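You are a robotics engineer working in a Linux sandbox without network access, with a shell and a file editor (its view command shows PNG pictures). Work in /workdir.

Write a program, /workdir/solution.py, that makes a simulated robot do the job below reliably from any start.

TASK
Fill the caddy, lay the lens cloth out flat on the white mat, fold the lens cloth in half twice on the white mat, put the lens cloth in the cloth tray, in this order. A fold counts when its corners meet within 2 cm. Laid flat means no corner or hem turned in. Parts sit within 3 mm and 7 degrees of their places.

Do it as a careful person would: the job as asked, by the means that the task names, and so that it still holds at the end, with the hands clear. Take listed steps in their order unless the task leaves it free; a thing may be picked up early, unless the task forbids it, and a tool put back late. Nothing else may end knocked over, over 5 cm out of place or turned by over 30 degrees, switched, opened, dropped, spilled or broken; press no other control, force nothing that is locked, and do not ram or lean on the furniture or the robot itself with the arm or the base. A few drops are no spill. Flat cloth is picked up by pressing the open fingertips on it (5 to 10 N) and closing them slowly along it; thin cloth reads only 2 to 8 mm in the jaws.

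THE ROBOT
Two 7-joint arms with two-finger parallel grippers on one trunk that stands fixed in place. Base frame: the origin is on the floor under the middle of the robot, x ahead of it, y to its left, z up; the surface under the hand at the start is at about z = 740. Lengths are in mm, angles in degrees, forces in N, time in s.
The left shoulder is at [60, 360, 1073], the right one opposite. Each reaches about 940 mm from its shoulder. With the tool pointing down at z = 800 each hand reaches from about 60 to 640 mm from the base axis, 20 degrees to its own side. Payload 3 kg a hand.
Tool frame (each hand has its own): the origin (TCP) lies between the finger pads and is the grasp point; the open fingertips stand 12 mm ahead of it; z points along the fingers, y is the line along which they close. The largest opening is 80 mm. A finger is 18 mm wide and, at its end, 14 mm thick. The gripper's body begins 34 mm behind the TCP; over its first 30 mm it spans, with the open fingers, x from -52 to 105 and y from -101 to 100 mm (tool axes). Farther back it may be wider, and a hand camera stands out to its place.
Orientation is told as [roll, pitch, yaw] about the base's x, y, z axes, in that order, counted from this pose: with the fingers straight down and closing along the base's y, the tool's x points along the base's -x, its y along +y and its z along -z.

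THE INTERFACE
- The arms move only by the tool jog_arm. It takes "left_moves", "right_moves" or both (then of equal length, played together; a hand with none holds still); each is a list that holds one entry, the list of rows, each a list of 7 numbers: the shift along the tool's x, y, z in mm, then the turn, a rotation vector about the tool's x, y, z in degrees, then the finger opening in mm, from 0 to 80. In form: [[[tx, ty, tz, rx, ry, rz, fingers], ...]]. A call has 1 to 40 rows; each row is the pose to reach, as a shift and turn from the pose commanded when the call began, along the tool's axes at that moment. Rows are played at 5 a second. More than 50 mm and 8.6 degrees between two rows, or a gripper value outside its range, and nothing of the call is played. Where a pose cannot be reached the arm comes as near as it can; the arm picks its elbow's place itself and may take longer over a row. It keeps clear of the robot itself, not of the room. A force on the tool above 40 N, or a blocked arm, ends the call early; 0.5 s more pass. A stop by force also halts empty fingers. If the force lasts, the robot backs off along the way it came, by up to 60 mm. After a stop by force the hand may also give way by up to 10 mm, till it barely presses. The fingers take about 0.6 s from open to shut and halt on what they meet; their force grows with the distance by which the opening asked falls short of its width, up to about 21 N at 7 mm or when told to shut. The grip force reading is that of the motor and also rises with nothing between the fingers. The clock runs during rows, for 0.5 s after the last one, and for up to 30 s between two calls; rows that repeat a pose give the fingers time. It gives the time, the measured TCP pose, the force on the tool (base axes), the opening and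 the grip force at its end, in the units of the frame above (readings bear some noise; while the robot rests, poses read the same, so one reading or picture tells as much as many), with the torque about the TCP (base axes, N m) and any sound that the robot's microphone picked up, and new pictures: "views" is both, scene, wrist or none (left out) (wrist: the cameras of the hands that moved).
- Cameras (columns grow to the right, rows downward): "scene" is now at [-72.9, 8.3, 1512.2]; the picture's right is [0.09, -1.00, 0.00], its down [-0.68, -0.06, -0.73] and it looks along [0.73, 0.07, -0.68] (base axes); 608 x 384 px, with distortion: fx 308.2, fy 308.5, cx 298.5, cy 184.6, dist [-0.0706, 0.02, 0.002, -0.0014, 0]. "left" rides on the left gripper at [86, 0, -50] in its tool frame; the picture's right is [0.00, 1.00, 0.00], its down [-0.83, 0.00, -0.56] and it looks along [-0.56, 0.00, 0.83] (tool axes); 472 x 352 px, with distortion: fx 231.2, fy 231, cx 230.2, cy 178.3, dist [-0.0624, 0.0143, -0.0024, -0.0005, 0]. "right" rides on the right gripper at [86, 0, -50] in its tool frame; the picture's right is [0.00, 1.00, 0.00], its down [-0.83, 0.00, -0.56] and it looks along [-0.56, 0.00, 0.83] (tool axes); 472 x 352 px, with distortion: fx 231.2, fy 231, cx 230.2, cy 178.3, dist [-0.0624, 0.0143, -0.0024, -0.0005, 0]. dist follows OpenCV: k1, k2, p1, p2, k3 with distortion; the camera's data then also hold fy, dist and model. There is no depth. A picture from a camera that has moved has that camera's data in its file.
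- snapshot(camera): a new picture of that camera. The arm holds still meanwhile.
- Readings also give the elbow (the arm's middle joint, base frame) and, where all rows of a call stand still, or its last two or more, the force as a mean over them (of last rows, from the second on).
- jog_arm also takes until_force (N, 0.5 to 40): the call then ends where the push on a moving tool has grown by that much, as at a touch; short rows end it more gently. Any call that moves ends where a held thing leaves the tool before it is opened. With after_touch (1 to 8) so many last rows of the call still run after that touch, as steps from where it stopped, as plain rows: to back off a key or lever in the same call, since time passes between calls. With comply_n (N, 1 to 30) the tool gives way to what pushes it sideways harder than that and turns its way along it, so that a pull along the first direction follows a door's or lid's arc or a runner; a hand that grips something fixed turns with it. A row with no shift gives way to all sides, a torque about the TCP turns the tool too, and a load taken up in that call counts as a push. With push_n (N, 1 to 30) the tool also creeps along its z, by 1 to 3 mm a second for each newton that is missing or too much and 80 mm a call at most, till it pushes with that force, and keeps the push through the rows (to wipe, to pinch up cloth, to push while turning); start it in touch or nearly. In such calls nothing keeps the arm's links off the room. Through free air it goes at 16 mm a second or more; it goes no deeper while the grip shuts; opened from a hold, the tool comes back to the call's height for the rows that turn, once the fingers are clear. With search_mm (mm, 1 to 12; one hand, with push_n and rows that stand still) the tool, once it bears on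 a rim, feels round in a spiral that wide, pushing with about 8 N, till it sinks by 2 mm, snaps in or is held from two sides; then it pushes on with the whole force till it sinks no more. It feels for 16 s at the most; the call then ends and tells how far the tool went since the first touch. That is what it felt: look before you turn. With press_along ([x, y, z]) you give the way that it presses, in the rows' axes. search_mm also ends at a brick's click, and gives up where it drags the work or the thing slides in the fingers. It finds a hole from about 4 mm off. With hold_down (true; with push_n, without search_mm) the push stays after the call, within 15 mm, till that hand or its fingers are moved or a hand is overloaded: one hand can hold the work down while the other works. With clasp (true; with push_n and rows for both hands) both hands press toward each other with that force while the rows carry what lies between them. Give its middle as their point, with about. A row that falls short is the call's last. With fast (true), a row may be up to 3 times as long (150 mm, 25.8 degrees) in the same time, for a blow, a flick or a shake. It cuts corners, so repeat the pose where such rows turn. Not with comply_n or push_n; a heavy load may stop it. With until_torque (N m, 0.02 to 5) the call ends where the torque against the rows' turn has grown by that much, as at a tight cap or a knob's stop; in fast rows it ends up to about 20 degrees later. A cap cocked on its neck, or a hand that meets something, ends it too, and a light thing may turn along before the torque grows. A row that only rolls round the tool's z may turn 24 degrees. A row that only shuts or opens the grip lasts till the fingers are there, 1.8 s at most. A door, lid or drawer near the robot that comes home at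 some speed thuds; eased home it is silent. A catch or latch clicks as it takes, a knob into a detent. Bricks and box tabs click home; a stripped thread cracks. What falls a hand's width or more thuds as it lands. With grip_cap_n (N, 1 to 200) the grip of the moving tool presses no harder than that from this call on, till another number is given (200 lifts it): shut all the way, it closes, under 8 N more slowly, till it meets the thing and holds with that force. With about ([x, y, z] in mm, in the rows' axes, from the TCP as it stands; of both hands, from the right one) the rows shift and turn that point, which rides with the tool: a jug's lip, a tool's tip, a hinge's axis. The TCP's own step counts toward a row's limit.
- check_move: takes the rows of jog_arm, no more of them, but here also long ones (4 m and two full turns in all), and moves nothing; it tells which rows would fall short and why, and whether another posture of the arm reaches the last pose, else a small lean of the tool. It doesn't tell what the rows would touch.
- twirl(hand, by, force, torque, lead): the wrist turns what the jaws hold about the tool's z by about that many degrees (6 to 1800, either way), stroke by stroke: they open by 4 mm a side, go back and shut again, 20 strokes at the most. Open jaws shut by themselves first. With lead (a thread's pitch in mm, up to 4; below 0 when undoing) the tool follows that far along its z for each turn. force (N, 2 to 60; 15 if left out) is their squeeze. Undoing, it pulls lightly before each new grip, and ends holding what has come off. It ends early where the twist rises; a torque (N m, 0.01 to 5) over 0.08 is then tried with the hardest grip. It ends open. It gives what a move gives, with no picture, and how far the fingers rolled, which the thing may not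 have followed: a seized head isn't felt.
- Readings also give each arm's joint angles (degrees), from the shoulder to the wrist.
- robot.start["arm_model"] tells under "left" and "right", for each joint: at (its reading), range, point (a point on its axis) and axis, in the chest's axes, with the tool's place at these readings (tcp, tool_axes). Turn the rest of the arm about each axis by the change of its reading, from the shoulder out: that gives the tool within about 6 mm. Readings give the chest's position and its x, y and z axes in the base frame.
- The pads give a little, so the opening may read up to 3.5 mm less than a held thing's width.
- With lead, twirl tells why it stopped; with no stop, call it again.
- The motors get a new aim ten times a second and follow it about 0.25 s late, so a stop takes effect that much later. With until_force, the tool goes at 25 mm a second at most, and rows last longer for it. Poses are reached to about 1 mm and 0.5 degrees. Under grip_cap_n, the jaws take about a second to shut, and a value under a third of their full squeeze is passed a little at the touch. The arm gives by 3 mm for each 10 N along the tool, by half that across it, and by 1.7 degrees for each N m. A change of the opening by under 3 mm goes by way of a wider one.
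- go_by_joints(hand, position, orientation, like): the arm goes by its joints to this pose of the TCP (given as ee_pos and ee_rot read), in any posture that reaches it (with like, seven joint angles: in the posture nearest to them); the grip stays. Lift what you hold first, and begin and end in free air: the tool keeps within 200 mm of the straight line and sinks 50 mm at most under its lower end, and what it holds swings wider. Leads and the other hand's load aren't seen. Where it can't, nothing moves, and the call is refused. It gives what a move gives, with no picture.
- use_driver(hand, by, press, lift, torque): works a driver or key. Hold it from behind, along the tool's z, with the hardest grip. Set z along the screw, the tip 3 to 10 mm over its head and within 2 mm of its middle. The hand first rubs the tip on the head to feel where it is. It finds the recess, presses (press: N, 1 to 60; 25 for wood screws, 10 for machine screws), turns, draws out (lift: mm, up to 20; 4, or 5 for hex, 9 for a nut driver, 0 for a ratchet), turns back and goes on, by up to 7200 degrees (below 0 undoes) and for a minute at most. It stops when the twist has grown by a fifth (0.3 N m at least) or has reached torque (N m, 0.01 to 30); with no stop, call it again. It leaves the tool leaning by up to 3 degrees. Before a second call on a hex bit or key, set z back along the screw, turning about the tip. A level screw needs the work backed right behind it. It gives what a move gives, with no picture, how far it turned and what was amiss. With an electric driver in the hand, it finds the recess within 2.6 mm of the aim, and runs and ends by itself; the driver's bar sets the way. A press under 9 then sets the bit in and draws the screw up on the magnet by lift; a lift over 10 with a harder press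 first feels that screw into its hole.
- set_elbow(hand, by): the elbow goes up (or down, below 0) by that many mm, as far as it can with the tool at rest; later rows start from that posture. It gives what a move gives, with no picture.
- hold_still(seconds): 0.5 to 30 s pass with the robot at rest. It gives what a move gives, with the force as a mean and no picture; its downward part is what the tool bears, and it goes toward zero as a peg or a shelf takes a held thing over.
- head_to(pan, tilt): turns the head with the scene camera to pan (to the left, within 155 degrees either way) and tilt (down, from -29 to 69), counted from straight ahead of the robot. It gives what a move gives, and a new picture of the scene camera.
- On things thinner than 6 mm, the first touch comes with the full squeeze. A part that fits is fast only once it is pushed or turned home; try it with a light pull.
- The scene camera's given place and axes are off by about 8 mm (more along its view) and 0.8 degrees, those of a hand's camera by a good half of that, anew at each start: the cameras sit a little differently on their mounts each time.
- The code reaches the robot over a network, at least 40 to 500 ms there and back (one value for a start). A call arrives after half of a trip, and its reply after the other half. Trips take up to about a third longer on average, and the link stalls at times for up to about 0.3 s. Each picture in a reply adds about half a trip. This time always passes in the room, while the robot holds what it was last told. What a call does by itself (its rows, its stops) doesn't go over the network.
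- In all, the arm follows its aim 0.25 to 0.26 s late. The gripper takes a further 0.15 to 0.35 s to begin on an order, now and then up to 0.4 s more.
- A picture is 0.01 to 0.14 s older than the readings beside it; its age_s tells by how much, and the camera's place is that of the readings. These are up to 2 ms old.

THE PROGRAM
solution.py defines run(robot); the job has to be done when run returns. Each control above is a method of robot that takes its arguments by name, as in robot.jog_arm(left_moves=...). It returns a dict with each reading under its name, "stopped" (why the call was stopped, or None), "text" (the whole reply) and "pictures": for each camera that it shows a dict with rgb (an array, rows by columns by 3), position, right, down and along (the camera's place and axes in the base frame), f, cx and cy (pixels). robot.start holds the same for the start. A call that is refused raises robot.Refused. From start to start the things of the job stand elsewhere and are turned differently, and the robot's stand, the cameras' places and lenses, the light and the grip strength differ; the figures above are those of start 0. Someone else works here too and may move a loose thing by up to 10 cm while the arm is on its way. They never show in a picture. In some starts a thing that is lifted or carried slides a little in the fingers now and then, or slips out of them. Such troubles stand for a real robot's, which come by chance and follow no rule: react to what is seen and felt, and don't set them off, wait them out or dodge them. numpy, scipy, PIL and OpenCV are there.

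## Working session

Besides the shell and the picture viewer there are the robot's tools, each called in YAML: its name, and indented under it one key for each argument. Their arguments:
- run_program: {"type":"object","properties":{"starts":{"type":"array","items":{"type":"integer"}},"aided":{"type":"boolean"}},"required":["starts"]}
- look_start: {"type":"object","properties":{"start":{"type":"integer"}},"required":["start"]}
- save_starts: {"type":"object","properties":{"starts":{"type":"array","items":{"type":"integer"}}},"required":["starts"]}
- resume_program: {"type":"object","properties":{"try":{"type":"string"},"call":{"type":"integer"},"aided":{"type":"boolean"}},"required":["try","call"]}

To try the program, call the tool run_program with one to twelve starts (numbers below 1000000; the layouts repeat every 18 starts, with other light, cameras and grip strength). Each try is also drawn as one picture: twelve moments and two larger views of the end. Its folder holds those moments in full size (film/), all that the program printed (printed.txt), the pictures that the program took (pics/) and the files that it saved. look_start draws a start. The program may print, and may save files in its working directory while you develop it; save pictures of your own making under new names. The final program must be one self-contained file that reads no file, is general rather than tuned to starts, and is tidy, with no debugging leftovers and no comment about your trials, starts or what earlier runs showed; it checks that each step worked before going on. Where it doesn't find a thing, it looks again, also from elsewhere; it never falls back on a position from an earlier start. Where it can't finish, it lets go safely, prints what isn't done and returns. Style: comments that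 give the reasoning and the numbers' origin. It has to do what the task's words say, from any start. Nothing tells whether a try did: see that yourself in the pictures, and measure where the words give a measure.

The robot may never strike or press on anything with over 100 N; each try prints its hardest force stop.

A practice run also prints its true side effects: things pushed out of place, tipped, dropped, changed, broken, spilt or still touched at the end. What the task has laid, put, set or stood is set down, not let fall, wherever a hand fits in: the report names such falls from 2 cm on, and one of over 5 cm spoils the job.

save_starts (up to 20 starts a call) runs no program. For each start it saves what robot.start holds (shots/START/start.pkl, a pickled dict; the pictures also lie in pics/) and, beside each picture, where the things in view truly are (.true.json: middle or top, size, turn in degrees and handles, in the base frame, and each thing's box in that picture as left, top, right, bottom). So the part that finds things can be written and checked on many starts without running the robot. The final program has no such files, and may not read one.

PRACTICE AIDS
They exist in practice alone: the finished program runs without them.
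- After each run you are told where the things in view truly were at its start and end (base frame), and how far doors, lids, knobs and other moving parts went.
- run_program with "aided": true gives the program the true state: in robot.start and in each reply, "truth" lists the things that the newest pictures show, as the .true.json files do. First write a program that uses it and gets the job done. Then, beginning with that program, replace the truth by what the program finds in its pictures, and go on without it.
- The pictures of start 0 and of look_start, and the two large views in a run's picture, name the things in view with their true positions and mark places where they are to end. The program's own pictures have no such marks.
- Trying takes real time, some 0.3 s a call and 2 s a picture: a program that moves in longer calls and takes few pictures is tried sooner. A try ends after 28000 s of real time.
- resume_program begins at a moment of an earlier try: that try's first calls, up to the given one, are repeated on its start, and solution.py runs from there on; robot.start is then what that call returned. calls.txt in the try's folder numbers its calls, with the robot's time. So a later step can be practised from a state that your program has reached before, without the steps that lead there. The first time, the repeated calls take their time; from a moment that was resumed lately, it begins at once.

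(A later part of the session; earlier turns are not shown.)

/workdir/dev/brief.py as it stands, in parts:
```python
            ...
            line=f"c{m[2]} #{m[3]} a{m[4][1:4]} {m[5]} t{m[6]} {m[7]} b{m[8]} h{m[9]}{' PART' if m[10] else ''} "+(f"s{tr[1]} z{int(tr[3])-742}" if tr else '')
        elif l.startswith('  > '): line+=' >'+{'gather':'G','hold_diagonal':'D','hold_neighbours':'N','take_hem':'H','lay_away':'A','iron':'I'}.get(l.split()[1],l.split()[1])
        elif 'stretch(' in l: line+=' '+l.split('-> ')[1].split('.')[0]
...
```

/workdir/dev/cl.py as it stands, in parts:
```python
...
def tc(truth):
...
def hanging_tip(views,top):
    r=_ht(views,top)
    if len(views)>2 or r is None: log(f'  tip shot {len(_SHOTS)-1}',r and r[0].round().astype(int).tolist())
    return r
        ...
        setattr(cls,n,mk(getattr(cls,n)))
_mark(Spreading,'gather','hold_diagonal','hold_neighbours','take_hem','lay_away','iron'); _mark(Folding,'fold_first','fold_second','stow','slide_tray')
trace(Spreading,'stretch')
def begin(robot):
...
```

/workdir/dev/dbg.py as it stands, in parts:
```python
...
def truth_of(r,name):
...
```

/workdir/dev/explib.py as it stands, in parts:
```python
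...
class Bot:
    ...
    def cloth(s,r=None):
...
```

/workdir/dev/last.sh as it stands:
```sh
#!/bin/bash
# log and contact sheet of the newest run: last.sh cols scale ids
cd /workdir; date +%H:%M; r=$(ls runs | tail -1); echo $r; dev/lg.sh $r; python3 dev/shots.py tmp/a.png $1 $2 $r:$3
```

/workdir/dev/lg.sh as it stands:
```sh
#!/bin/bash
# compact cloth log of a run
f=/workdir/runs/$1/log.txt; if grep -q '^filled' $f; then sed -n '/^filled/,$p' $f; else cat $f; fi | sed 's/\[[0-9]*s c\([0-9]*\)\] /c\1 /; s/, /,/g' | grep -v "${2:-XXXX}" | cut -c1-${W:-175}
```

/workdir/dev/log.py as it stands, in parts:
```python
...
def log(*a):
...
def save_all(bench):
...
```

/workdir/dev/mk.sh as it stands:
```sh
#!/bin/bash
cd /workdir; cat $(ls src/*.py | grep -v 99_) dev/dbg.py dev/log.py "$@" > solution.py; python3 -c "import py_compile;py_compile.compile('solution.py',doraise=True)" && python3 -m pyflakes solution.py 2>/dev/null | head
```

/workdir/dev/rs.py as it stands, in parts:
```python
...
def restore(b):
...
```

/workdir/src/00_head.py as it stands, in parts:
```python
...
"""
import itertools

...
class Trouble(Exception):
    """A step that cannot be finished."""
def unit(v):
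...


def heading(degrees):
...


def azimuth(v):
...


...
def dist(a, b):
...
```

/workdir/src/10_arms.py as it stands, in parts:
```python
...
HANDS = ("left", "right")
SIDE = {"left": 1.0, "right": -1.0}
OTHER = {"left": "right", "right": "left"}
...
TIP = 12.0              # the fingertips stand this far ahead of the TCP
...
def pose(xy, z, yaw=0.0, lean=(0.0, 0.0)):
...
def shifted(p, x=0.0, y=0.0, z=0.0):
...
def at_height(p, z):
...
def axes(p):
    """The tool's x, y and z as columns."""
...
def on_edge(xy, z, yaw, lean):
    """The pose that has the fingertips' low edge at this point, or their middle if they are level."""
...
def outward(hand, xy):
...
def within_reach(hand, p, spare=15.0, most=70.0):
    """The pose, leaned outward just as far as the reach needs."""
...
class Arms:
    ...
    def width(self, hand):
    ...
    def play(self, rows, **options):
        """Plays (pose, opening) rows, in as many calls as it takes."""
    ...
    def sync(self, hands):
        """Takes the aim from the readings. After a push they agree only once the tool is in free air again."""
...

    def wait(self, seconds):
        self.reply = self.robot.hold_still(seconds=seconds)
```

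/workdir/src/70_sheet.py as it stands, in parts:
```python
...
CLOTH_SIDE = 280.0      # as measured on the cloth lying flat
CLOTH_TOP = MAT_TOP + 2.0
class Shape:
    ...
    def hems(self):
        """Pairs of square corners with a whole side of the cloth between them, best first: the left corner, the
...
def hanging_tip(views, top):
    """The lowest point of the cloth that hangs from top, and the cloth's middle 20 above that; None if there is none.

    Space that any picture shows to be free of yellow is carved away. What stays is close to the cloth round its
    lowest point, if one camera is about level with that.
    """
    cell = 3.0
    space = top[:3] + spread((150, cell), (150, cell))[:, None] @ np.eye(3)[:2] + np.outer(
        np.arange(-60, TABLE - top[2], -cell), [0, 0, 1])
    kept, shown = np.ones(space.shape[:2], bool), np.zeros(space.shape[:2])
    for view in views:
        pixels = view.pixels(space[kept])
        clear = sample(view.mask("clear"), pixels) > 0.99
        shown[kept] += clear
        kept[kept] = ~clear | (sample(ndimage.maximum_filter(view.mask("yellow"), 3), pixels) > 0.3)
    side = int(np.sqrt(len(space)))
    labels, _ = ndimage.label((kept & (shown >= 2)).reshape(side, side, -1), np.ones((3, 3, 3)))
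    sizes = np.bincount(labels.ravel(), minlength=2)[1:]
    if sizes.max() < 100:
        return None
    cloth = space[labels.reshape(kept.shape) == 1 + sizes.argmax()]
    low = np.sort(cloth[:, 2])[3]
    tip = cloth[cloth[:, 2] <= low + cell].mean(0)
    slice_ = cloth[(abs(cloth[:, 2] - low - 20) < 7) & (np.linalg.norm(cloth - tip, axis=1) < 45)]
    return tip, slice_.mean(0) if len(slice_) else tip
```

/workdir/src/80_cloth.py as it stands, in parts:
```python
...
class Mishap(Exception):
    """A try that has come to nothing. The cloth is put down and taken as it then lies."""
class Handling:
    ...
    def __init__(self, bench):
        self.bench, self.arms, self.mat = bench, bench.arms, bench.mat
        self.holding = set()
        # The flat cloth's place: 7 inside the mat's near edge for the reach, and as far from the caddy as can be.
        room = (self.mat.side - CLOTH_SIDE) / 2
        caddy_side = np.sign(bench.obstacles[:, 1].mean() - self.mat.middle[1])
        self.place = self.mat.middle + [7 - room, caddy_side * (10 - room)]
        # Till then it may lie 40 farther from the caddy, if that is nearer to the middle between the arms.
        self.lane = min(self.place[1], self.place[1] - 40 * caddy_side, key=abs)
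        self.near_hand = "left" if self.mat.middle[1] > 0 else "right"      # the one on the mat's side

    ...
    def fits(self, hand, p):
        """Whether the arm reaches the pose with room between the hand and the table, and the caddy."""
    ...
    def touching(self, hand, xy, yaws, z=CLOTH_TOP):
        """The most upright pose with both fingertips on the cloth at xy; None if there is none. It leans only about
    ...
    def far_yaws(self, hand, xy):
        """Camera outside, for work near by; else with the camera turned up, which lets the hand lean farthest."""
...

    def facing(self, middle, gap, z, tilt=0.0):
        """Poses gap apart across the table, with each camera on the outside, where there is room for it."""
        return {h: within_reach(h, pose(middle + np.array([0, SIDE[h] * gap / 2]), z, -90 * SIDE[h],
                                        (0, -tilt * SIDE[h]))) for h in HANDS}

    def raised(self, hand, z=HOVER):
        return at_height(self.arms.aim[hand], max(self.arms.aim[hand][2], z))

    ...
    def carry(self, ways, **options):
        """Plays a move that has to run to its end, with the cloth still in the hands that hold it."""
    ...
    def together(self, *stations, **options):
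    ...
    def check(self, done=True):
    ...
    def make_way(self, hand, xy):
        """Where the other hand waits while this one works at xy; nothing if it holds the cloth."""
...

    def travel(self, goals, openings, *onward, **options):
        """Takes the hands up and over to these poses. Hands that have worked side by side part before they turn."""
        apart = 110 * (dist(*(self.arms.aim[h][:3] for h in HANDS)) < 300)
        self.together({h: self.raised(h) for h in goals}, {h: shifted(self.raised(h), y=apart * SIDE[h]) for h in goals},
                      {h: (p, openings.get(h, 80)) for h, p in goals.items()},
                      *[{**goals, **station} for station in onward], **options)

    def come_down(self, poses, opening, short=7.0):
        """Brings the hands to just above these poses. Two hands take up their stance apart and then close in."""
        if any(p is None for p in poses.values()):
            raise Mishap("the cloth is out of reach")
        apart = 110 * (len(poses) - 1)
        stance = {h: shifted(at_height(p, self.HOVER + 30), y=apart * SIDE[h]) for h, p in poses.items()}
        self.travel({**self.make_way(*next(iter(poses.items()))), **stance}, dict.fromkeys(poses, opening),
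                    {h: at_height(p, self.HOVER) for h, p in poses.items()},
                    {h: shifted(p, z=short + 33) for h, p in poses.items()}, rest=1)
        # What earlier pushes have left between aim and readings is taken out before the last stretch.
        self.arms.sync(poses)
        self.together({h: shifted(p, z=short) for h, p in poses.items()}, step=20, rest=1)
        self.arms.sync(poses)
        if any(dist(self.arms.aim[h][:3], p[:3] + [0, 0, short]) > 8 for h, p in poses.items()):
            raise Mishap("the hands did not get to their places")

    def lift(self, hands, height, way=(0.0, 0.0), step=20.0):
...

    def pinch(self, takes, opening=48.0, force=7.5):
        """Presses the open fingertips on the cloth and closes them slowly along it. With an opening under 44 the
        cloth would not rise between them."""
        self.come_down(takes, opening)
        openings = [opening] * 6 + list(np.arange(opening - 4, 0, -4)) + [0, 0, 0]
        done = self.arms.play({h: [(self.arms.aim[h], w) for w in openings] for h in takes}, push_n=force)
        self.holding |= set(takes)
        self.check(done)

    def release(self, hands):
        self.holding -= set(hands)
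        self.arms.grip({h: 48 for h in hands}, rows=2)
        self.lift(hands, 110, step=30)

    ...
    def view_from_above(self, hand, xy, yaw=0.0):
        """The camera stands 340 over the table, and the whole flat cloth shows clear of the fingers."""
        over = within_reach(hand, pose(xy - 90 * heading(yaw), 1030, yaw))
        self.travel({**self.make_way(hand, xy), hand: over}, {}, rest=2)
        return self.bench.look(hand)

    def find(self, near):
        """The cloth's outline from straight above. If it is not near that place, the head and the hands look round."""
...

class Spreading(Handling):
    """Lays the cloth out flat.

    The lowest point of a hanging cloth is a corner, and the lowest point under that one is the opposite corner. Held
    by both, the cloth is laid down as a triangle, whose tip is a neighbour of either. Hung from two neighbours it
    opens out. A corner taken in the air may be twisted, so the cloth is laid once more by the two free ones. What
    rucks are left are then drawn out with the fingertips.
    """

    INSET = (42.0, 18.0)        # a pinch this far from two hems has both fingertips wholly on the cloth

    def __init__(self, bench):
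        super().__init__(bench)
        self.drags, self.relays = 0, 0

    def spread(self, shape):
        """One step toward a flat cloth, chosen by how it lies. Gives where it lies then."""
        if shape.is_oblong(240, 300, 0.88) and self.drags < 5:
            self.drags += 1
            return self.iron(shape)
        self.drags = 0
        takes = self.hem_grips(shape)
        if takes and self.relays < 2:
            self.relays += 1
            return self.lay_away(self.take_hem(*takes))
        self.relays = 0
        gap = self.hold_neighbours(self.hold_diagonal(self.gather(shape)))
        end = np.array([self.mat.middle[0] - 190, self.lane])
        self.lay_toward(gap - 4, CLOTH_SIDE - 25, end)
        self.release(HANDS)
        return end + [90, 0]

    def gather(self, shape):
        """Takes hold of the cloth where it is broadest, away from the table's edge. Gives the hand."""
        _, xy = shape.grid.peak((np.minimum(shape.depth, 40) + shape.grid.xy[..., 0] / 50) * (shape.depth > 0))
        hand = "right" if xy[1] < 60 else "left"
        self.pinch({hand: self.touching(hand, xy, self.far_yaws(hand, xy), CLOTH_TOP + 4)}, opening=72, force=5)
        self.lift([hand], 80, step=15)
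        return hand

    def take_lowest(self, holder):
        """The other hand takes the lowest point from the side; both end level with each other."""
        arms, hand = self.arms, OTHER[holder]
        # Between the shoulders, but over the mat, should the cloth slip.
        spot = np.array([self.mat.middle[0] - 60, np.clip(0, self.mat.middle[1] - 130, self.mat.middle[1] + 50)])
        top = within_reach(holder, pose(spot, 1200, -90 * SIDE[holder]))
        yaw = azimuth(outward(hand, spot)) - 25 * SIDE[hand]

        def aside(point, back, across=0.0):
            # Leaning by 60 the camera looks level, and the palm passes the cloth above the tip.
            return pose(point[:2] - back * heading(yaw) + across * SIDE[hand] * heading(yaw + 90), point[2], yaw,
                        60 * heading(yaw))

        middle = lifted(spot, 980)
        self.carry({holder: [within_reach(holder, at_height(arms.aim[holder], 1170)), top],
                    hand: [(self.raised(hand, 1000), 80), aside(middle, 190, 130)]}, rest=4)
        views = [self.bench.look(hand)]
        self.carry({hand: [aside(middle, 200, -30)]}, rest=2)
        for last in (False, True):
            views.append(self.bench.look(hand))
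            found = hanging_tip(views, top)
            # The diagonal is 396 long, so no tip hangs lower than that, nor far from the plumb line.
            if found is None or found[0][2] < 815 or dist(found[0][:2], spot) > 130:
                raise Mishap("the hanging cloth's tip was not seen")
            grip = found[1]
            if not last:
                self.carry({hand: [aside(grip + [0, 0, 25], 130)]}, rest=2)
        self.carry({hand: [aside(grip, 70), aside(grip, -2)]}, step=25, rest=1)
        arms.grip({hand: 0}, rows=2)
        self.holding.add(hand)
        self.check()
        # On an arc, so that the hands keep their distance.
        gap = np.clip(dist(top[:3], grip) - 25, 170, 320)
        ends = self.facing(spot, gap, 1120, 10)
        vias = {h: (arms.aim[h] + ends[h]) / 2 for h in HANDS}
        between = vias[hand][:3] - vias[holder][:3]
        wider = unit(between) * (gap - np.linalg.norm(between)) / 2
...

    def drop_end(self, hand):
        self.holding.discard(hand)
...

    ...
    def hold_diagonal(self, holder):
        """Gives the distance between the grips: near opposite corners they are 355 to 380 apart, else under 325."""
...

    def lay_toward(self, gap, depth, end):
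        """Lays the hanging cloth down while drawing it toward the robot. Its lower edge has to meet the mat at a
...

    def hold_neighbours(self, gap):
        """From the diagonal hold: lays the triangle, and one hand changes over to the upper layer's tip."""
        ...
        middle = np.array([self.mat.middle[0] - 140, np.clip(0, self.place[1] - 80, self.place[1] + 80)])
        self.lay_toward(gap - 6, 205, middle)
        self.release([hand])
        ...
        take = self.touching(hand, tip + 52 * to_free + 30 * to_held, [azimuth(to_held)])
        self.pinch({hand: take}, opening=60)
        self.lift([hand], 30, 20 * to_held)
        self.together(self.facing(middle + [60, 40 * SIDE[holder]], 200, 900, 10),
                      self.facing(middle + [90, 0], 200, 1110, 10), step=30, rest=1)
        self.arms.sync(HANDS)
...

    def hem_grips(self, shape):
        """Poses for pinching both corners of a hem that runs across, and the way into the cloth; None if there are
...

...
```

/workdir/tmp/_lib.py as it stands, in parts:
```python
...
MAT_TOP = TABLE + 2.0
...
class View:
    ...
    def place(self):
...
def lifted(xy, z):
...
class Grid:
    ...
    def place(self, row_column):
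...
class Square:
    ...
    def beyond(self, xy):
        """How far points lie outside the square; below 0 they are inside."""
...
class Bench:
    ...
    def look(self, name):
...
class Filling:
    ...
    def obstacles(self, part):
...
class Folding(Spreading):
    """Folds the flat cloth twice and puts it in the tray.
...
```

View /workdir/runs/073_start16/film.png

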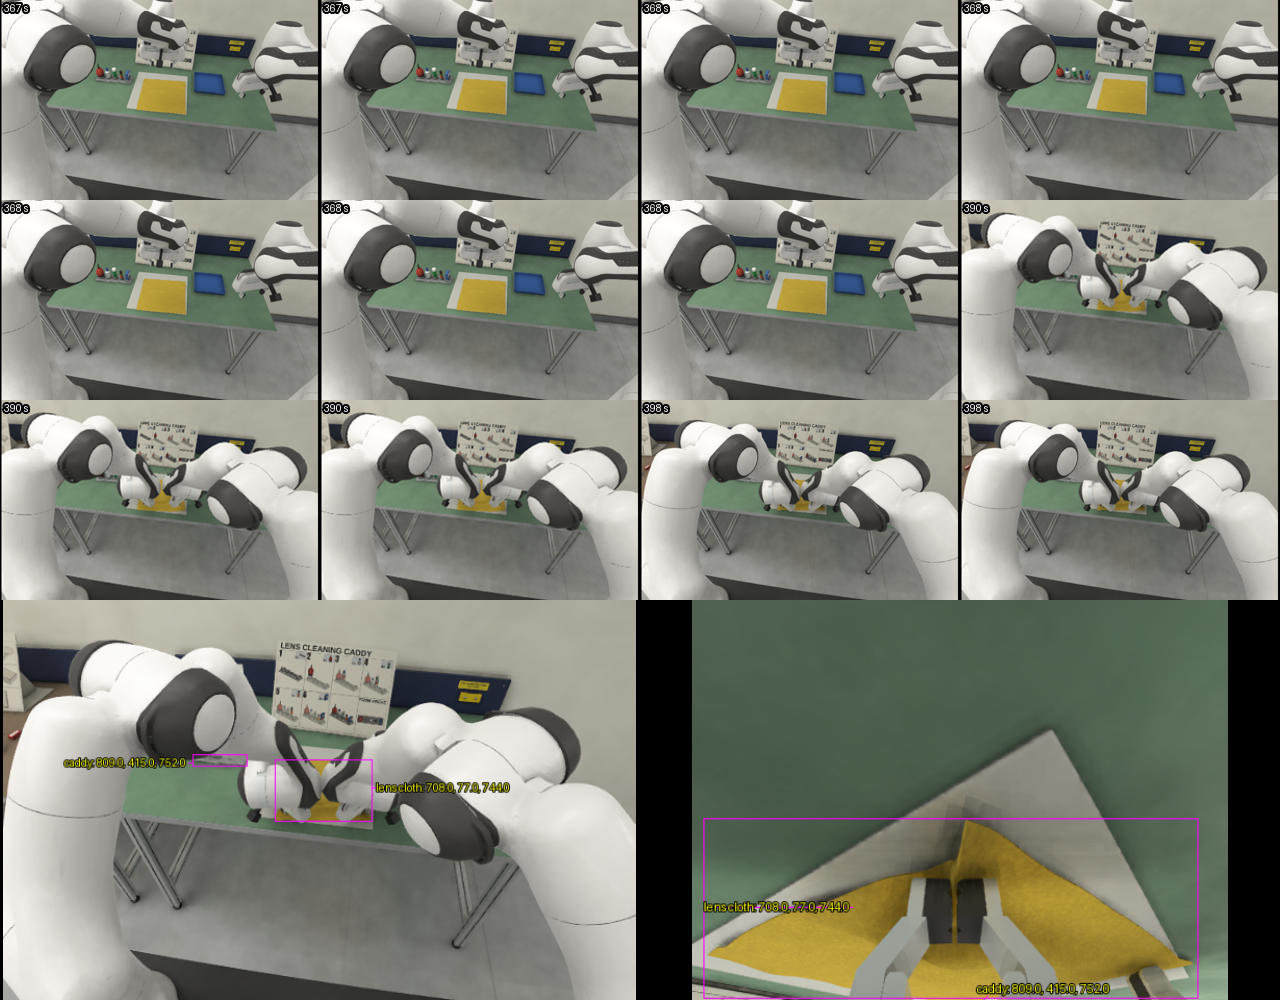

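```bash
cd /workdir && python3 - <<'E'
s=open('src/10_arms.py').read()
s=s.replace('''    def wait(self, seconds):''','''    def set_posture(self, hand, slack):
        """Swings the elbow to 20 degrees outside its top place, if it has wandered off by more than slack.

        Left to itself it drifts with each turn of the hand, till a joint is at its stop or, with the hands side by
        side, the forearms touch. Both arms read alike when they stand as mirror images.
        """
        bearing = -SIDE[hand] * azimuth(outward(hand, self.aim[hand]))
        like = [bearing - 20, 35.0, 22.0, 100.0, -20.0, 50.0, bearing + 20 + SIDE[hand] * self.aim[hand][3]]
        if np.abs(np.subtract(self.reply[hand + "_joint angles"], like))[[0, 2]].max() > slack:
            with contextlib.suppress(self.robot.Refused):
                self.reply = self.robot.go_by_joints(hand=hand, position=list(self.reply[hand + "_ee_pos"]),
                                                     orientation=list(self.reply[hand + "_ee_rot"]),
                                                     like=[float(a) for a in like])
                self.sync([hand])

    def wait(self, seconds):''')
open('src/10_arms.py','w').write(s)
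s=open('src/00_head.py').read()
s=s.replace("import itertools","import contextlib\nimport itertools")
open('src/00_head.py','w').write(s)

s=open('src/70_sheet.py').read()
s=s.replace("(kept & (shown >= 2))","(kept & (shown == len(views)))").replace("if sizes.max() < 100:","if sizes.max() < 60:")
open('src/70_sheet.py','w').write(s)

s=open('src/80_cloth.py').read()
def cut(a,b):
    i=s.index(a); j=s.index(b,i) if b else len(s); return i,j
def put(a,b,new):
    global s
    i,j=cut(a,b); s=s[:i]+new+s[j:]
put("        # The flat cloth's place:","        self.near_hand","""        # The flat cloth's place: 15 inside the mat's near edge for the reach, and 12 inside the side that is away
        # from the caddy.
        room = (self.mat.side - CLOTH_SIDE) / 2
        caddy_side = np.sign(bench.obstacles[:, 1].mean() - self.mat.middle[1])
        self.place = self.mat.middle + [15 - room, caddy_side * (12 - room)]
""")
put("    def facing(","    def raised(",'''    def facing(self, middle, gap, z, tilt=0.0, yaw=90.0):
        """Poses gap apart across the table, with each camera on the outside, where there is room for it."""
        return {h: within_reach(h, pose(middle + np.array([0, SIDE[h] * gap / 2]), z, -yaw * SIDE[h],
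                                        tilt * heading(-yaw * SIDE[h]))) for h in HANDS}

''')
put("    def travel(","    def come_down(",'''    def travel(self, goals, openings, slack=45.0):
        """Takes the hands up and over to these poses. Hands that have worked side by side part before they turn."""
        apart = 110 * (dist(*(self.arms.aim[h][:3] for h in HANDS)) < 300)
        self.together({h: self.raised(h) for h in goals}, {h: shifted(self.raised(h), y=apart * SIDE[h]) for h in goals},
                      {h: (p, openings.get(h, 80)) for h, p in goals.items()}, rest=2)
        for hand in goals:
            self.arms.set_posture(hand, slack if hand in openings else 70)

''')
put("        self.travel({**self.make_way(*next","        # What earlier pushes","""        self.travel({**self.make_way(*next(iter(poses.items()))), **stance}, dict.fromkeys(poses, opening),
                    15 if apart else 45)
        self.together({h: at_height(p, self.HOVER) for h, p in poses.items()},
                      {h: shifted(p, z=short + 33) for h, p in poses.items()}, rest=1)
""")
put("    def pinch(","    def release(",'''    def pinch(self, takes, opening=60.0, force=7.5, shifts=None):
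        """Presses the open fingertips on the cloth and closes them slowly along it; with an opening under 44 it
        would not rise between them. shifts: how far each hand moves meanwhile."""
        self.come_down(takes, opening)
        self.work_fingers(takes, [opening] * 6 + list(np.arange(opening - 4, 0, -4)) + [0, 0, 0], force, shifts)
        self.holding |= set(takes)
        self.check()

    def work_fingers(self, hands, openings, force, shifts=None):
        """Opens or closes the pressing fingers. They follow their orders two rows later than the hands do."""
        arms = self.arms
        late = np.array(openings[:1] * 2 + openings[:-2])
        shares = (late - late[0]) / (late[-1] - late[0])
        rows = {h: [(shifted(arms.aim[h], *(share * shifts[h] if shifts else ())), w)
                    for share, w in zip(shares, openings)] for h in hands}
        # Thin cloth gliding into the jaws can read as a thing that has left them, which ends the call.
        for _ in range(3):
            if arms.play(rows, push_n=force):
                return
            if "left the tool" not in arms.reply["stopped"]:
                break
            first = min(np.argmin(abs(late - arms.width(h))) for h in hands)
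            rows = {h: [(at_height(p, arms.aim[h][2]), w) for p, w in r[first:]] for h, r in rows.items()}
        raise Mishap(arms.reply["stopped"])

''')
s=s.replace("self.travel({**self.make_way(hand, xy), hand: over}, {}, rest=2)","self.travel({**self.make_way(hand, xy), hand: over}, {hand: 80})")
put("class Spreading(","    def drop_end(",'''class Spreading(Handling):
    """Lays the cloth out flat.

    The lowest point of a hanging cloth is a corner, and the lowest point under that one is the opposite corner. Held
    by both, the cloth is laid down as a triangle, whose tip is a neighbour of either. Hung from two neighbours it
    opens out. It is laid down away from the robot; the hem that trails comes to lie flat, the one that is held
    does not. So it is taken up once more, neatly, by the corners of the flat hem and laid toward the robot.
    """

    # The pinch across a corner's diagonal: how far from the tip, its opening, and the hand's lean, which parts the
    # palms.
    CORNER, CORNER_OPENING, CORNER_LEAN = 29.0, 50.0, 8.0

    def __init__(self, bench):
        super().__init__(bench)
        self.relays = 0

    def spread(self, shape):
        """One step toward a flat cloth, chosen by how it lies. Gives where it lies then."""
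        self.relays += 1
        for left, right, inward in sorted(shape.hems(), key=lambda hem: -hem[2][0]) if self.relays <= 4 else ():
            # The mat's edge is a step: fingertips press unevenly across it, and a hem catches on it.
            if inward[0] > 0.8 and self.mat.beyond(np.array([left, right])).max() < 3:
                return self.lay_home(self.take_corners(left, right, inward))
            takes = self.hem_grips(left, right, inward)
            if abs(inward[0]) > 0.8 and all(p is not None for p in takes.values()):
                return self.lay_away(self.take_hem(takes, inward), CLOTH_SIDE - 60)
        self.relays = 0
        return self.lay_away(self.hold_neighbours(self.hold_diagonal(self.gather(shape))) - 4, CLOTH_SIDE - 25)

    def gather(self, shape):
        """Takes hold of the cloth where it is broad, away from the table's edge. Gives the hand."""
        scores = (np.minimum(shape.depth, 30) + np.minimum(shape.grid.xy[..., 0], 700) / 50)[shape.mask]
        for xy in shape.points[np.argsort(-scores)[::25][:60]]:
            hand = "right" if xy[1] < 60 else "left"
            take = self.touching(hand, xy, self.far_yaws(hand, xy), CLOTH_TOP + 4)
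            if take is not None:
                self.pinch({hand: take}, opening=64, force=5)
                self.lift([hand], 80, step=15)
                return hand
        raise Trouble("the lens cloth is out of reach")

    def take_lowest(self, holder):
        """The other hand takes the lowest point from the side; both end level with each other."""
        arms, hand = self.arms, OTHER[holder]
        # Between the shoulders, but over the mat, should the cloth slip.
        spot = np.array([self.mat.middle[0] - 90, np.clip(0, self.mat.middle[1] - 120, self.mat.middle[1] + 20)])
        top = self.facing(spot, 0, 1230, 15)[holder]

        def aside(point, back):
            # With the fingers nearly level, the palm stays clear of the cloth above the tip.
            return pose(point[:2] + [0, back * SIDE[hand]], point[2], -90 * SIDE[hand], (0, -80 * SIDE[hand]))

        self.carry({holder: [within_reach(holder, at_height(arms.aim[holder], 1170)), top],
                    hand: [(self.raised(hand, 1030), 80), aside(lifted(spot, 1010), 210)]}, rest=4)
        grip = None
        for _ in range(3):
            # The head sees how far the tip is from the hand, the hand's camera the rest: from afar, then close up.
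            for back in (210, 110)[grip is not None:]:
                if grip is not None:
                    self.carry({hand: [(aside(grip + [0, 0, 10], back), 80)]}, step=30, rest=3)
                found = hanging_tip([self.bench.look("scene"), self.bench.look(hand)], top)
                if found is None or not self.fits(hand, aside(found[1], 60)):
                    raise Mishap("the hanging cloth's tip was not seen")
                grip = found[1]
            self.carry({hand: [aside(grip, 60), aside(grip, -2)]}, step=25, rest=1)
            arms.grip({hand: 0}, rows=2)
            if arms.width(hand) >= self.EMPTY:
                break
        self.holding.add(hand)
        self.check()
        # On an arc, so that the hands keep their distance.
        gap = np.clip(dist(top[:3], grip) - 25, 170, 320)
        ends = self.facing(spot, gap, 1120, 20)
        vias = {h: (arms.aim[h] + ends[h]) / 2 for h in HANDS}
        between = vias[hand][:3] - vias[holder][:3]
        wider = unit(between) * (gap - np.linalg.norm(between)) / 2
        self.together({hand: shifted(vias[hand], *wider), holder: shifted(vias[holder], *-wider)}, ends, step=35)

''')
put("    def lay_toward(","    def hold_neighbours(",'''    def lay_triangle(self, gap, end):
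        """Lays the hanging cloth down while drawing it toward the robot. Its lower edge has to meet the mat at a
        flat angle, or it would be rolled under."""
        stations = ((255, 245), (255, 213), (195, 180), (25, 45), (0, 24))
        self.together(*[self.facing(end + [x, 0], gap, MAT_TOP + z, 8) for x, z in stations], step=30, rest=1)

''')
s=s.replace("self.lay_toward(gap - 6, 205, middle)","self.lay_triangle(gap - 6, middle)")
s=s.replace("self.pinch({hand: take}, opening=60)","self.pinch({hand: take})")
s=s.replace("200, 900, 10),","200, 900, 15),").replace("self.facing(middle + [90, 0], 200, 1110, 10)","self.facing(middle + [40, 0], 200, 1090, 15)")
put("    def hem_grips(",None,'''    def hem_grips(self, left, right, inward):
        """Pinches 44 from the hem and 18 from the sides, where both fingertips are wholly on the cloth."""
        along = unit(right - left)
        return {h: self.touching(h, corner + 44 * inward + 18 * SIDE[h] * along, [azimuth(along) + 90 - 90 * SIDE[h]])
                for h, corner in zip(HANDS, (left, right))}

    def take_hem(self, takes, inward):
        """Lifts the cloth by a hem wherever that lies. Gives the distance between the grips."""
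        self.pinch(takes)
        gap = dist(*(p[:2] + TIP * axes(p)[:2, 2] for p in takes.values()))
        self.lift(HANDS, 80, 40 * inward)
        self.together(self.facing([self.place[0] - 60, self.place[1]], gap, 1040, 10), step=35)
        return gap

    def lay_away(self, gap, depth):
        """Lays the cloth, which hangs depth low, away from the robot, with the trailing hem 25 inside the mat."""
        start = self.mat.middle + [25 - self.mat.side / 2, 0]

        def station(x, z, tilt=10):
            return self.facing(start + [x, 0], gap, MAT_TOP + z, tilt)

        end = next((x for x in range(220, 150, -5) if all(self.fits(*pair) for pair in station(x, 45, 5).items())), 150)
        self.together(station(0, depth + 45), rest=3)
        self.together(station(0, depth + 8), station(60, depth - 25), station(end - 15, 100), station(end, 45, 5),
                      step=30, rest=1)
        self.release(HANDS)
        return start + [110, 0]

    def take_corners(self, left, right, inward):
        """Pinches both corners across their diagonals, which leaves no flap to be turned in later. The hands close
        in as the pinches take up the hem. Gives the distance between the grips."""
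        takes, shifts = {}, {}
        for hand, corner in zip(HANDS, (left, right)):
            along = SIDE[hand] * unit(right - left)
            diagonal = unit(inward + along)
            takes[hand] = on_edge(corner + self.CORNER * diagonal, CLOTH_TOP, azimuth(diagonal), self.CORNER_LEAN * diagonal)
            shifts[hand] = self.CORNER_OPENING / 2 * 0.5 ** 0.5 * along
        self.pinch(takes, self.CORNER_OPENING, shifts=shifts)
        gap = dist(*(self.arms.aim[h][:2] for h in HANDS))
        self.lift(HANDS, 80, 40 * inward)
        return gap

    def lay_home(self, gap, force=4.0, drag=15.0):
        """Lays the cloth in its place, and undoes the pinches with the fingertips pressing, which spreads the
        corners again."""
        depth = CLOTH_SIDE - 35
        end = self.place + [25 + drag - CLOTH_SIDE / 2, 0]

        def station(x, z):
            return self.facing(end + [x, 0], gap, MAT_TOP + z, self.CORNER_LEAN, 45)

        self.together(station(100, depth + 55), station(depth + 20, depth + 47), step=30, rest=4)
        self.together(station(depth + 20, depth + 17), station(depth - 30, depth - 20), station(25, 45), station(0, 17),
                      step=20, rest=1)
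        self.holding = set()
        self.arms.sync(HANDS)
        shifts = {h: np.array([-drag, SIDE[h] * self.CORNER_OPENING / 2 * 0.5 ** 0.5]) for h in HANDS}
        self.work_fingers(HANDS, [0] * 3 + list(np.linspace(0, self.CORNER_OPENING, 9)) + [self.CORNER_OPENING] * 3,
                          force, shifts)
        self.lift(HANDS, 60, step=25)
        return self.place
''')
open('src/80_cloth.py','w').write(s)
s=open('dev/cl.py').read()
s=s.replace("'take_hem','lay_away','iron'","'take_hem','lay_away','take_corners','lay_home'")
s=s.replace("    if len(views)>2 or r is None: log(f'  tip shot {len(_SHOTS)-1}',r and r[0].round().astype(int).tolist())","    t=truth_of({'truth':views[-1].truth},'lens cloth'); log(f'  tip shot {len(_SHOTS)-1}',r and r[0].round().astype(int).tolist(),t and [int(x) for x in min(t['own_corners'],key=lambda c:c[2])])")
open('dev/cl.py','w').write(s)
s=open('dev/brief.py').read()
s=s.replace("'iron':'I'","'take_corners':'C','lay_home':'L'")
open('dev/brief.py','w').write(s)
E
cat > dev/z3.py <<'E'
def run(robot):
    b=begin(robot); A=b.arms; restore(b)
    try:
        f=Folding(b); s=f.find(np.array([700,80.]))
        hem=min(s.hems(),key=lambda h:h[2][0]); s=f.find(f.lay_away(f.take_hem(f.hem_grips(*hem),hem[2]),220))
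        wf=f.work_fingers
        def wf2(*a,**k):
            v=b.look('left'); log(' before',v.shot,tc(v.truth)); wf(*a,**k); v=b.look('left'); log(' after',v.shot,tc(v.truth))
        f.work_fingers=wf2
        for k in (dict(),dict(drag=30)):
            hem=max(s.hems(),key=lambda h:h[2][0]); s=f.find(f.lay_home(f.take_corners(*hem),**k))
    except (Trouble,Mishap) as e: print('TROUBLE',e); b.look('left'); b.look('right')
    finally: save_all(b); print(round(time.time()-_T0))
E
dev/mk.sh dev/cl.py dev/rs.py dev/z3.py
```

```text
(no output)
```

resume_program:
  try: "030_start16"
  call: 165
  aided: true

```text
start 16: the program ran to its end; ended at 424 s after 26 calls; force stops 0; side effects: clean cloth is still touched; picture: runs/074_start16/film.png
truly, at the start (base frame, mm): air blower middle [692.0, 411.0, 794.0], turned -64.0 degrees; fluid bottle middle [668.0, 549.0, 782.0], turned -121.0 degrees; swab tube middle [655.0, 301.0, 780.0], turned 85.0 degrees; dust brush middle [741.0, 160.0, 775.0], turned 176.0 degrees; tissue pack middle [695.0, 341.0, 770.0], turned -177.0 degrees; lens cloth middle [609.0, -225.0, 757.0], its own corners [[692.0, -250.0, 741.0], [596.0, -316.0, 752.0], [563.0, -292.0, 741.0], [581.0, -95.0, 764.0]], 33% lying open; white mat top [740.0, 100.0, 742.0], turned -90.0 degrees; clean tray top [851.0, -208.0, 744.0], turned -90.0 degrees; caddy middle [810.0, 415.0, 752.0], turned -90.0 degrees
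truly, at the end (base frame, mm): air blower middle [810.0, 508.0, 802.0], turned -64.0 degrees; lens cloth middle [691.0, 93.0, 746.0], its own corners [[607.0, -39.0, 749.0], [766.0, -33.0, 743.0], [739.0, 231.0, 743.0], [597.0, 194.0, 767.0]], 53% lying open; white mat top [740.0, 100.0, 742.0], turned -90.0 degrees; cloth tray middle [851.0, -208.0, 750.0], turned -90.0 degrees; caddy middle [809.0, 415.0, 752.0], turned -90.0 degrees
TROUBLE the cloth is not in the fingers
129
```

```bash
cd /workdir && W=170 dev/last.sh 4 0.7 2-13; r=$(ls runs | tail -1); grep -B1 -A1 go_b runs/$r/joints.txt | sed 's/, /,/g' | head -14
```

```text
23:13
074_start16
c5 SEE shot 1 a0.966 at [706,78] t2 [281,279] blunt 14 hems 4  TRUE [[573,-66],[852,-56],[839,218],[565,208]] sides [274,279,274,274] max 390 top 747 open 1.0
  > take_hem c5
  c10 pinch l [790,196,756,-87,0,0] w2.3 r [805,-26,759,93,-1,22] w4.0
  > lay_away c12
c18 SEE shot 2 a0.583 at [680,92] t3 [174,286] blunt 19 hems 2  TRUE [[605,-53],[772,-33],[755,231],[589,222]] sides [275,168,264,166] max 321 top 779 open 0.62
  > take_corners c18
 before 3 TRUE [[605,-53],[772,-33],[755,231],[589,222]] sides [275,168,264,166] max 321 top 779 open 0.62
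 after 4 TRUE [[607,-39],[766,-33],[739,231],[597,194]] sides [233,159,265,148] max 301 top 770 open 0.53
  c24 pinch l [620,176,757,-41,6,-5] w0.0 r [635,-5,757,49,6,6] w1.8
  MISHAP c24 in take_corners: the cloth is not in the fingers [0.0,1.8]
3 370 jog_ ([610,80,1031],[50,15,-25,106,7,61,22]) ([460,-320,1030],[44,-28,-37,148,-20,57,2])
4 372 go_b ([610,80,1032],[-6,17,36,106,-11,61,34]) ([460,-320,1030],[44,-28,-37,148,-20,57,2])
6 377 jog_ ([791,307,929],[-21,47,35,78,-28,64,-69]) ([802,-144,928],[28,52,-27,66,47,69,-101])
7 379 go_b ([791,307,929],[-21,47,35,78,-28,64,-69]) ([802,-145,928],[-1,50,20,69,7,59,-85])
8 381 jog_ ([792,194,795],[-8,62,31,70,-34,56,-59]) ([803,-33,799],[10,72,19,49,4,55,-79])
```

View /workdir/tmp/a.png

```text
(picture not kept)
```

```bash
cd /workdir && python3 - <<'E'
s=open('src/80_cloth.py').read()
def put(a,b,new):
    global s
    i=s.index(a); j=s.index(b,i) if b else len(s); s=s[:i]+new+s[j:]
put("    # The pinch across a corner's diagonal","    def __init__(self, bench):\n        super","""    FLAP = 56.0         # a hem is pinched this far in, so that 26 of it hang below the fingertips

""")
put("            # The mat's edge is a step: fingertips","        self.relays = 0\n        return self.lay_away(self.hold_n","""            takes = self.hem_grips(left, right, inward)
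            if abs(inward[0]) > 0.8 and all(p is not None for p in takes.values()):
                gap = self.take_hem(takes, inward)
                return self.lay_home(gap) if inward[0] > 0 else self.lay_away(gap, CLOTH_SIDE - self.FLAP - 18)
""")
s=s.replace('''        """Pinches 44 from the hem and 18 from the sides, where both fingertips are wholly on the cloth."""''','''        """Pinches along a hem, 18 from the sides, where both fingertips are wholly on the cloth."""''')
s=s.replace("corner + 44 * inward + 18","corner + self.FLAP * inward + 18")
put("    def take_corners(",None,'''    def lay_home(self, gap, retreat=40.0, high=72.0, force=5.0):
        """Lays the cloth in its place. Both hems have to trail as they touch down: the far one while the hands come
        toward the robot, the flap while they go back again. The slack that this leaves is then drawn out."""
        depth = CLOTH_SIDE - self.FLAP - 30 + TIP

        def station(x, z):
            return self.facing([x, self.place[1]], gap, MAT_TOP + z)

        far = self.place[0] + CLOTH_SIDE / 2
        far += next((x for x in range(25, -10, -5) if all(self.fits(*pair) for pair in station(far + x, depth).items())), -10)
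        turn = far - depth + 12
        self.together(station(far, depth + 40), step=30, rest=4)
        self.together(station(far, depth + 6), station(far - 50, depth - 28), station(turn, high), step=20, rest=2)
        self.together(station(turn + retreat * 0.3, 50), station(turn + retreat, 17), step=10, rest=1)
        self.holding = set()
        self.arms.sync(HANDS)
        # The outer fingertip takes the flap along as the hand opens, then both slide on.
        end = self.place[0] - CLOTH_SIDE / 2 + self.FLAP - turn - retreat
        rows = [(0, 0)] * 3 + [(-max(w - 16, 0) / 2, w) for w in range(6, 61, 6)]
        rows += [(x, 60) for x in np.linspace(-26, end, 12)] + [(end, 60)]
        self.check(self.arms.play({h: [(shifted(self.arms.aim[h], x), w) for x, w in rows] for h in HANDS}, push_n=force))
        self.lift(HANDS, 60, step=25)
        return self.place
''')
open('src/80_cloth.py','w').write(s)
s=open('dev/cl.py').read()
s=s.replace("'take_corners',","")
open('dev/cl.py','w').write(s)
E
cat > dev/z3.py <<'E'
def run(robot):
    b=begin(robot); A=b.arms; restore(b)
    try:
        f=Folding(b); s=f.find(np.array([700,80.]))
        pl=A.play
        def pl2(rows,**k):
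            if k.get('push_n')==5: v=b.look('left'); b.look('right'); log(' before',v.shot,tc(v.truth))
            return pl(rows,**k)
        A.play=pl2
        for k in (dict(),dict(),dict()):
            hem=max(s.hems(),key=lambda h:h[2][0]); s=f.find(f.lay_home(f.take_hem(f.hem_grips(*hem),hem[2]),**k))
    except (Trouble,Mishap) as e: print('TROUBLE',e); b.look('left'); b.look('right')
    finally: save_all(b); print(round(time.time()-_T0))
E
dev/mk.sh dev/cl.py dev/rs.py dev/z3.py
```

```text
(no output)
```

resume_program:
  try: "074_start16"
  call: 183
  aided: true

```text
start 16: the program ran to its end; ended at 546 s after 52 calls; force stops 0; side effects: none; picture: runs/075_start16/film.png
truly, at the start (base frame, mm): air blower middle [692.0, 411.0, 794.0], turned -64.0 degrees; fluid bottle middle [668.0, 549.0, 782.0], turned -121.0 degrees; swab tube middle [655.0, 301.0, 780.0], turned 85.0 degrees; dust brush middle [741.0, 160.0, 775.0], turned 176.0 degrees; tissue pack middle [695.0, 341.0, 770.0], turned -177.0 degrees; lens cloth middle [609.0, -225.0, 757.0], its own corners [[692.0, -250.0, 741.0], [596.0, -316.0, 752.0], [563.0, -292.0, 741.0], [581.0, -95.0, 764.0]], 33% lying open; white mat top [740.0, 100.0, 742.0], turned -90.0 degrees; clean tray top [851.0, -208.0, 744.0], turned -90.0 degrees; caddy middle [810.0, 415.0, 752.0], turned -90.0 degrees
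truly, at the end (base frame, mm): air blower middle [810.0, 508.0, 802.0], turned -64.0 degrees; fluid bottle middle [809.0, 453.0, 790.0], turned -121.0 degrees; swab tube middle [809.0, 406.0, 788.0], turned 85.0 degrees; dust brush middle [810.0, 363.0, 781.0], turned 175.0 degrees; tissue pack middle [809.0, 321.0, 778.0], turned 180.0 degrees; lens cloth middle [684.0, 85.0, 749.0], its own corners [[582.0, -44.0, 746.0], [771.0, -57.0, 744.0], [805.0, 218.0, 743.0], [581.0, 210.0, 743.0]], 70% lying open; white mat top [740.0, 100.0, 742.0], turned -90.0 degrees; clean tray top [851.0, -208.0, 744.0], turned -90.0 degrees
421
```

```bash
cd /workdir && W=170 dev/last.sh 3 0.8 2-10
```

```text
23:59
075_start16
c4 SEE shot 1 a0.585 at [681,91] t4 [176,287] blunt 22 hems 2  TRUE [[605,-53],[772,-33],[755,231],[589,222]] sides [275,168,264,166] max 321 top 779 open 0.62
  > take_hem c4
c8 !! jog_arm stopped: stopped in row 20 (right hand): the held thing left the tool; the commanded pose is now the measured one
  c9 pinch l [647,202,756,-86,0,0] w1.9 r [664,-29,756,94,0,0] w1.9
  > lay_home c11
 before 2 TRUE [[684,-45],[859,-62],[885,209],[701,222]] sides [267,175,272,184] max 325 top 765 open 0.66
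c20 SEE shot 4 a0.807 at [699,74] t-10 [272,281] blunt 41 hems 3  TRUE [[571,-40],[777,-82],[858,179],[585,221]] sides [261,210,273,276] max 361 top 769 open 0.85
  > take_hem c20
c24 !! jog_arm stopped: stopped in row 20 (left hand): the held thing left the tool; the commanded pose is now the measured one
  c25 pinch l [641,197,756,-93,0,0] w2.0 r [630,-20,756,87,0,0] w1.9
  > lay_home c27
 before 5 TRUE [[683,-52],[866,-54],[886,203],[702,216]] sides [268,183,257,184] max 326 top 767 open 0.65
c36 SEE shot 7 a0.739 at [695,79] t-2 [229,279] blunt 16 hems 2  TRUE [[577,-49],[794,-62],[811,214],[585,212]] sides [261,217,276,226] max 352 top 767 open 0.79
  > take_hem c36
c40 !! jog_arm stopped: stopped in row 12 (left hand): the held thing left the tool; the commanded pose is now the measured one
  c41 pinch l [642,188,755,-92,0,0] w13.1 r [634,-31,756,88,0,0] w2.4
  > lay_home c43
 before 8 TRUE [[700,-51],[817,-56],[848,217],[700,217]] sides [268,117,274,148] max 306 top 781 open 0.51
c52 SEE shot 10 a0.657 at [692,83] t-0 [221,284] blunt 40 hems 2  TRUE [[582,-44],[771,-57],[805,218],[581,210]] sides [254,189,277,224] max 344 top 776 open 0.7
```

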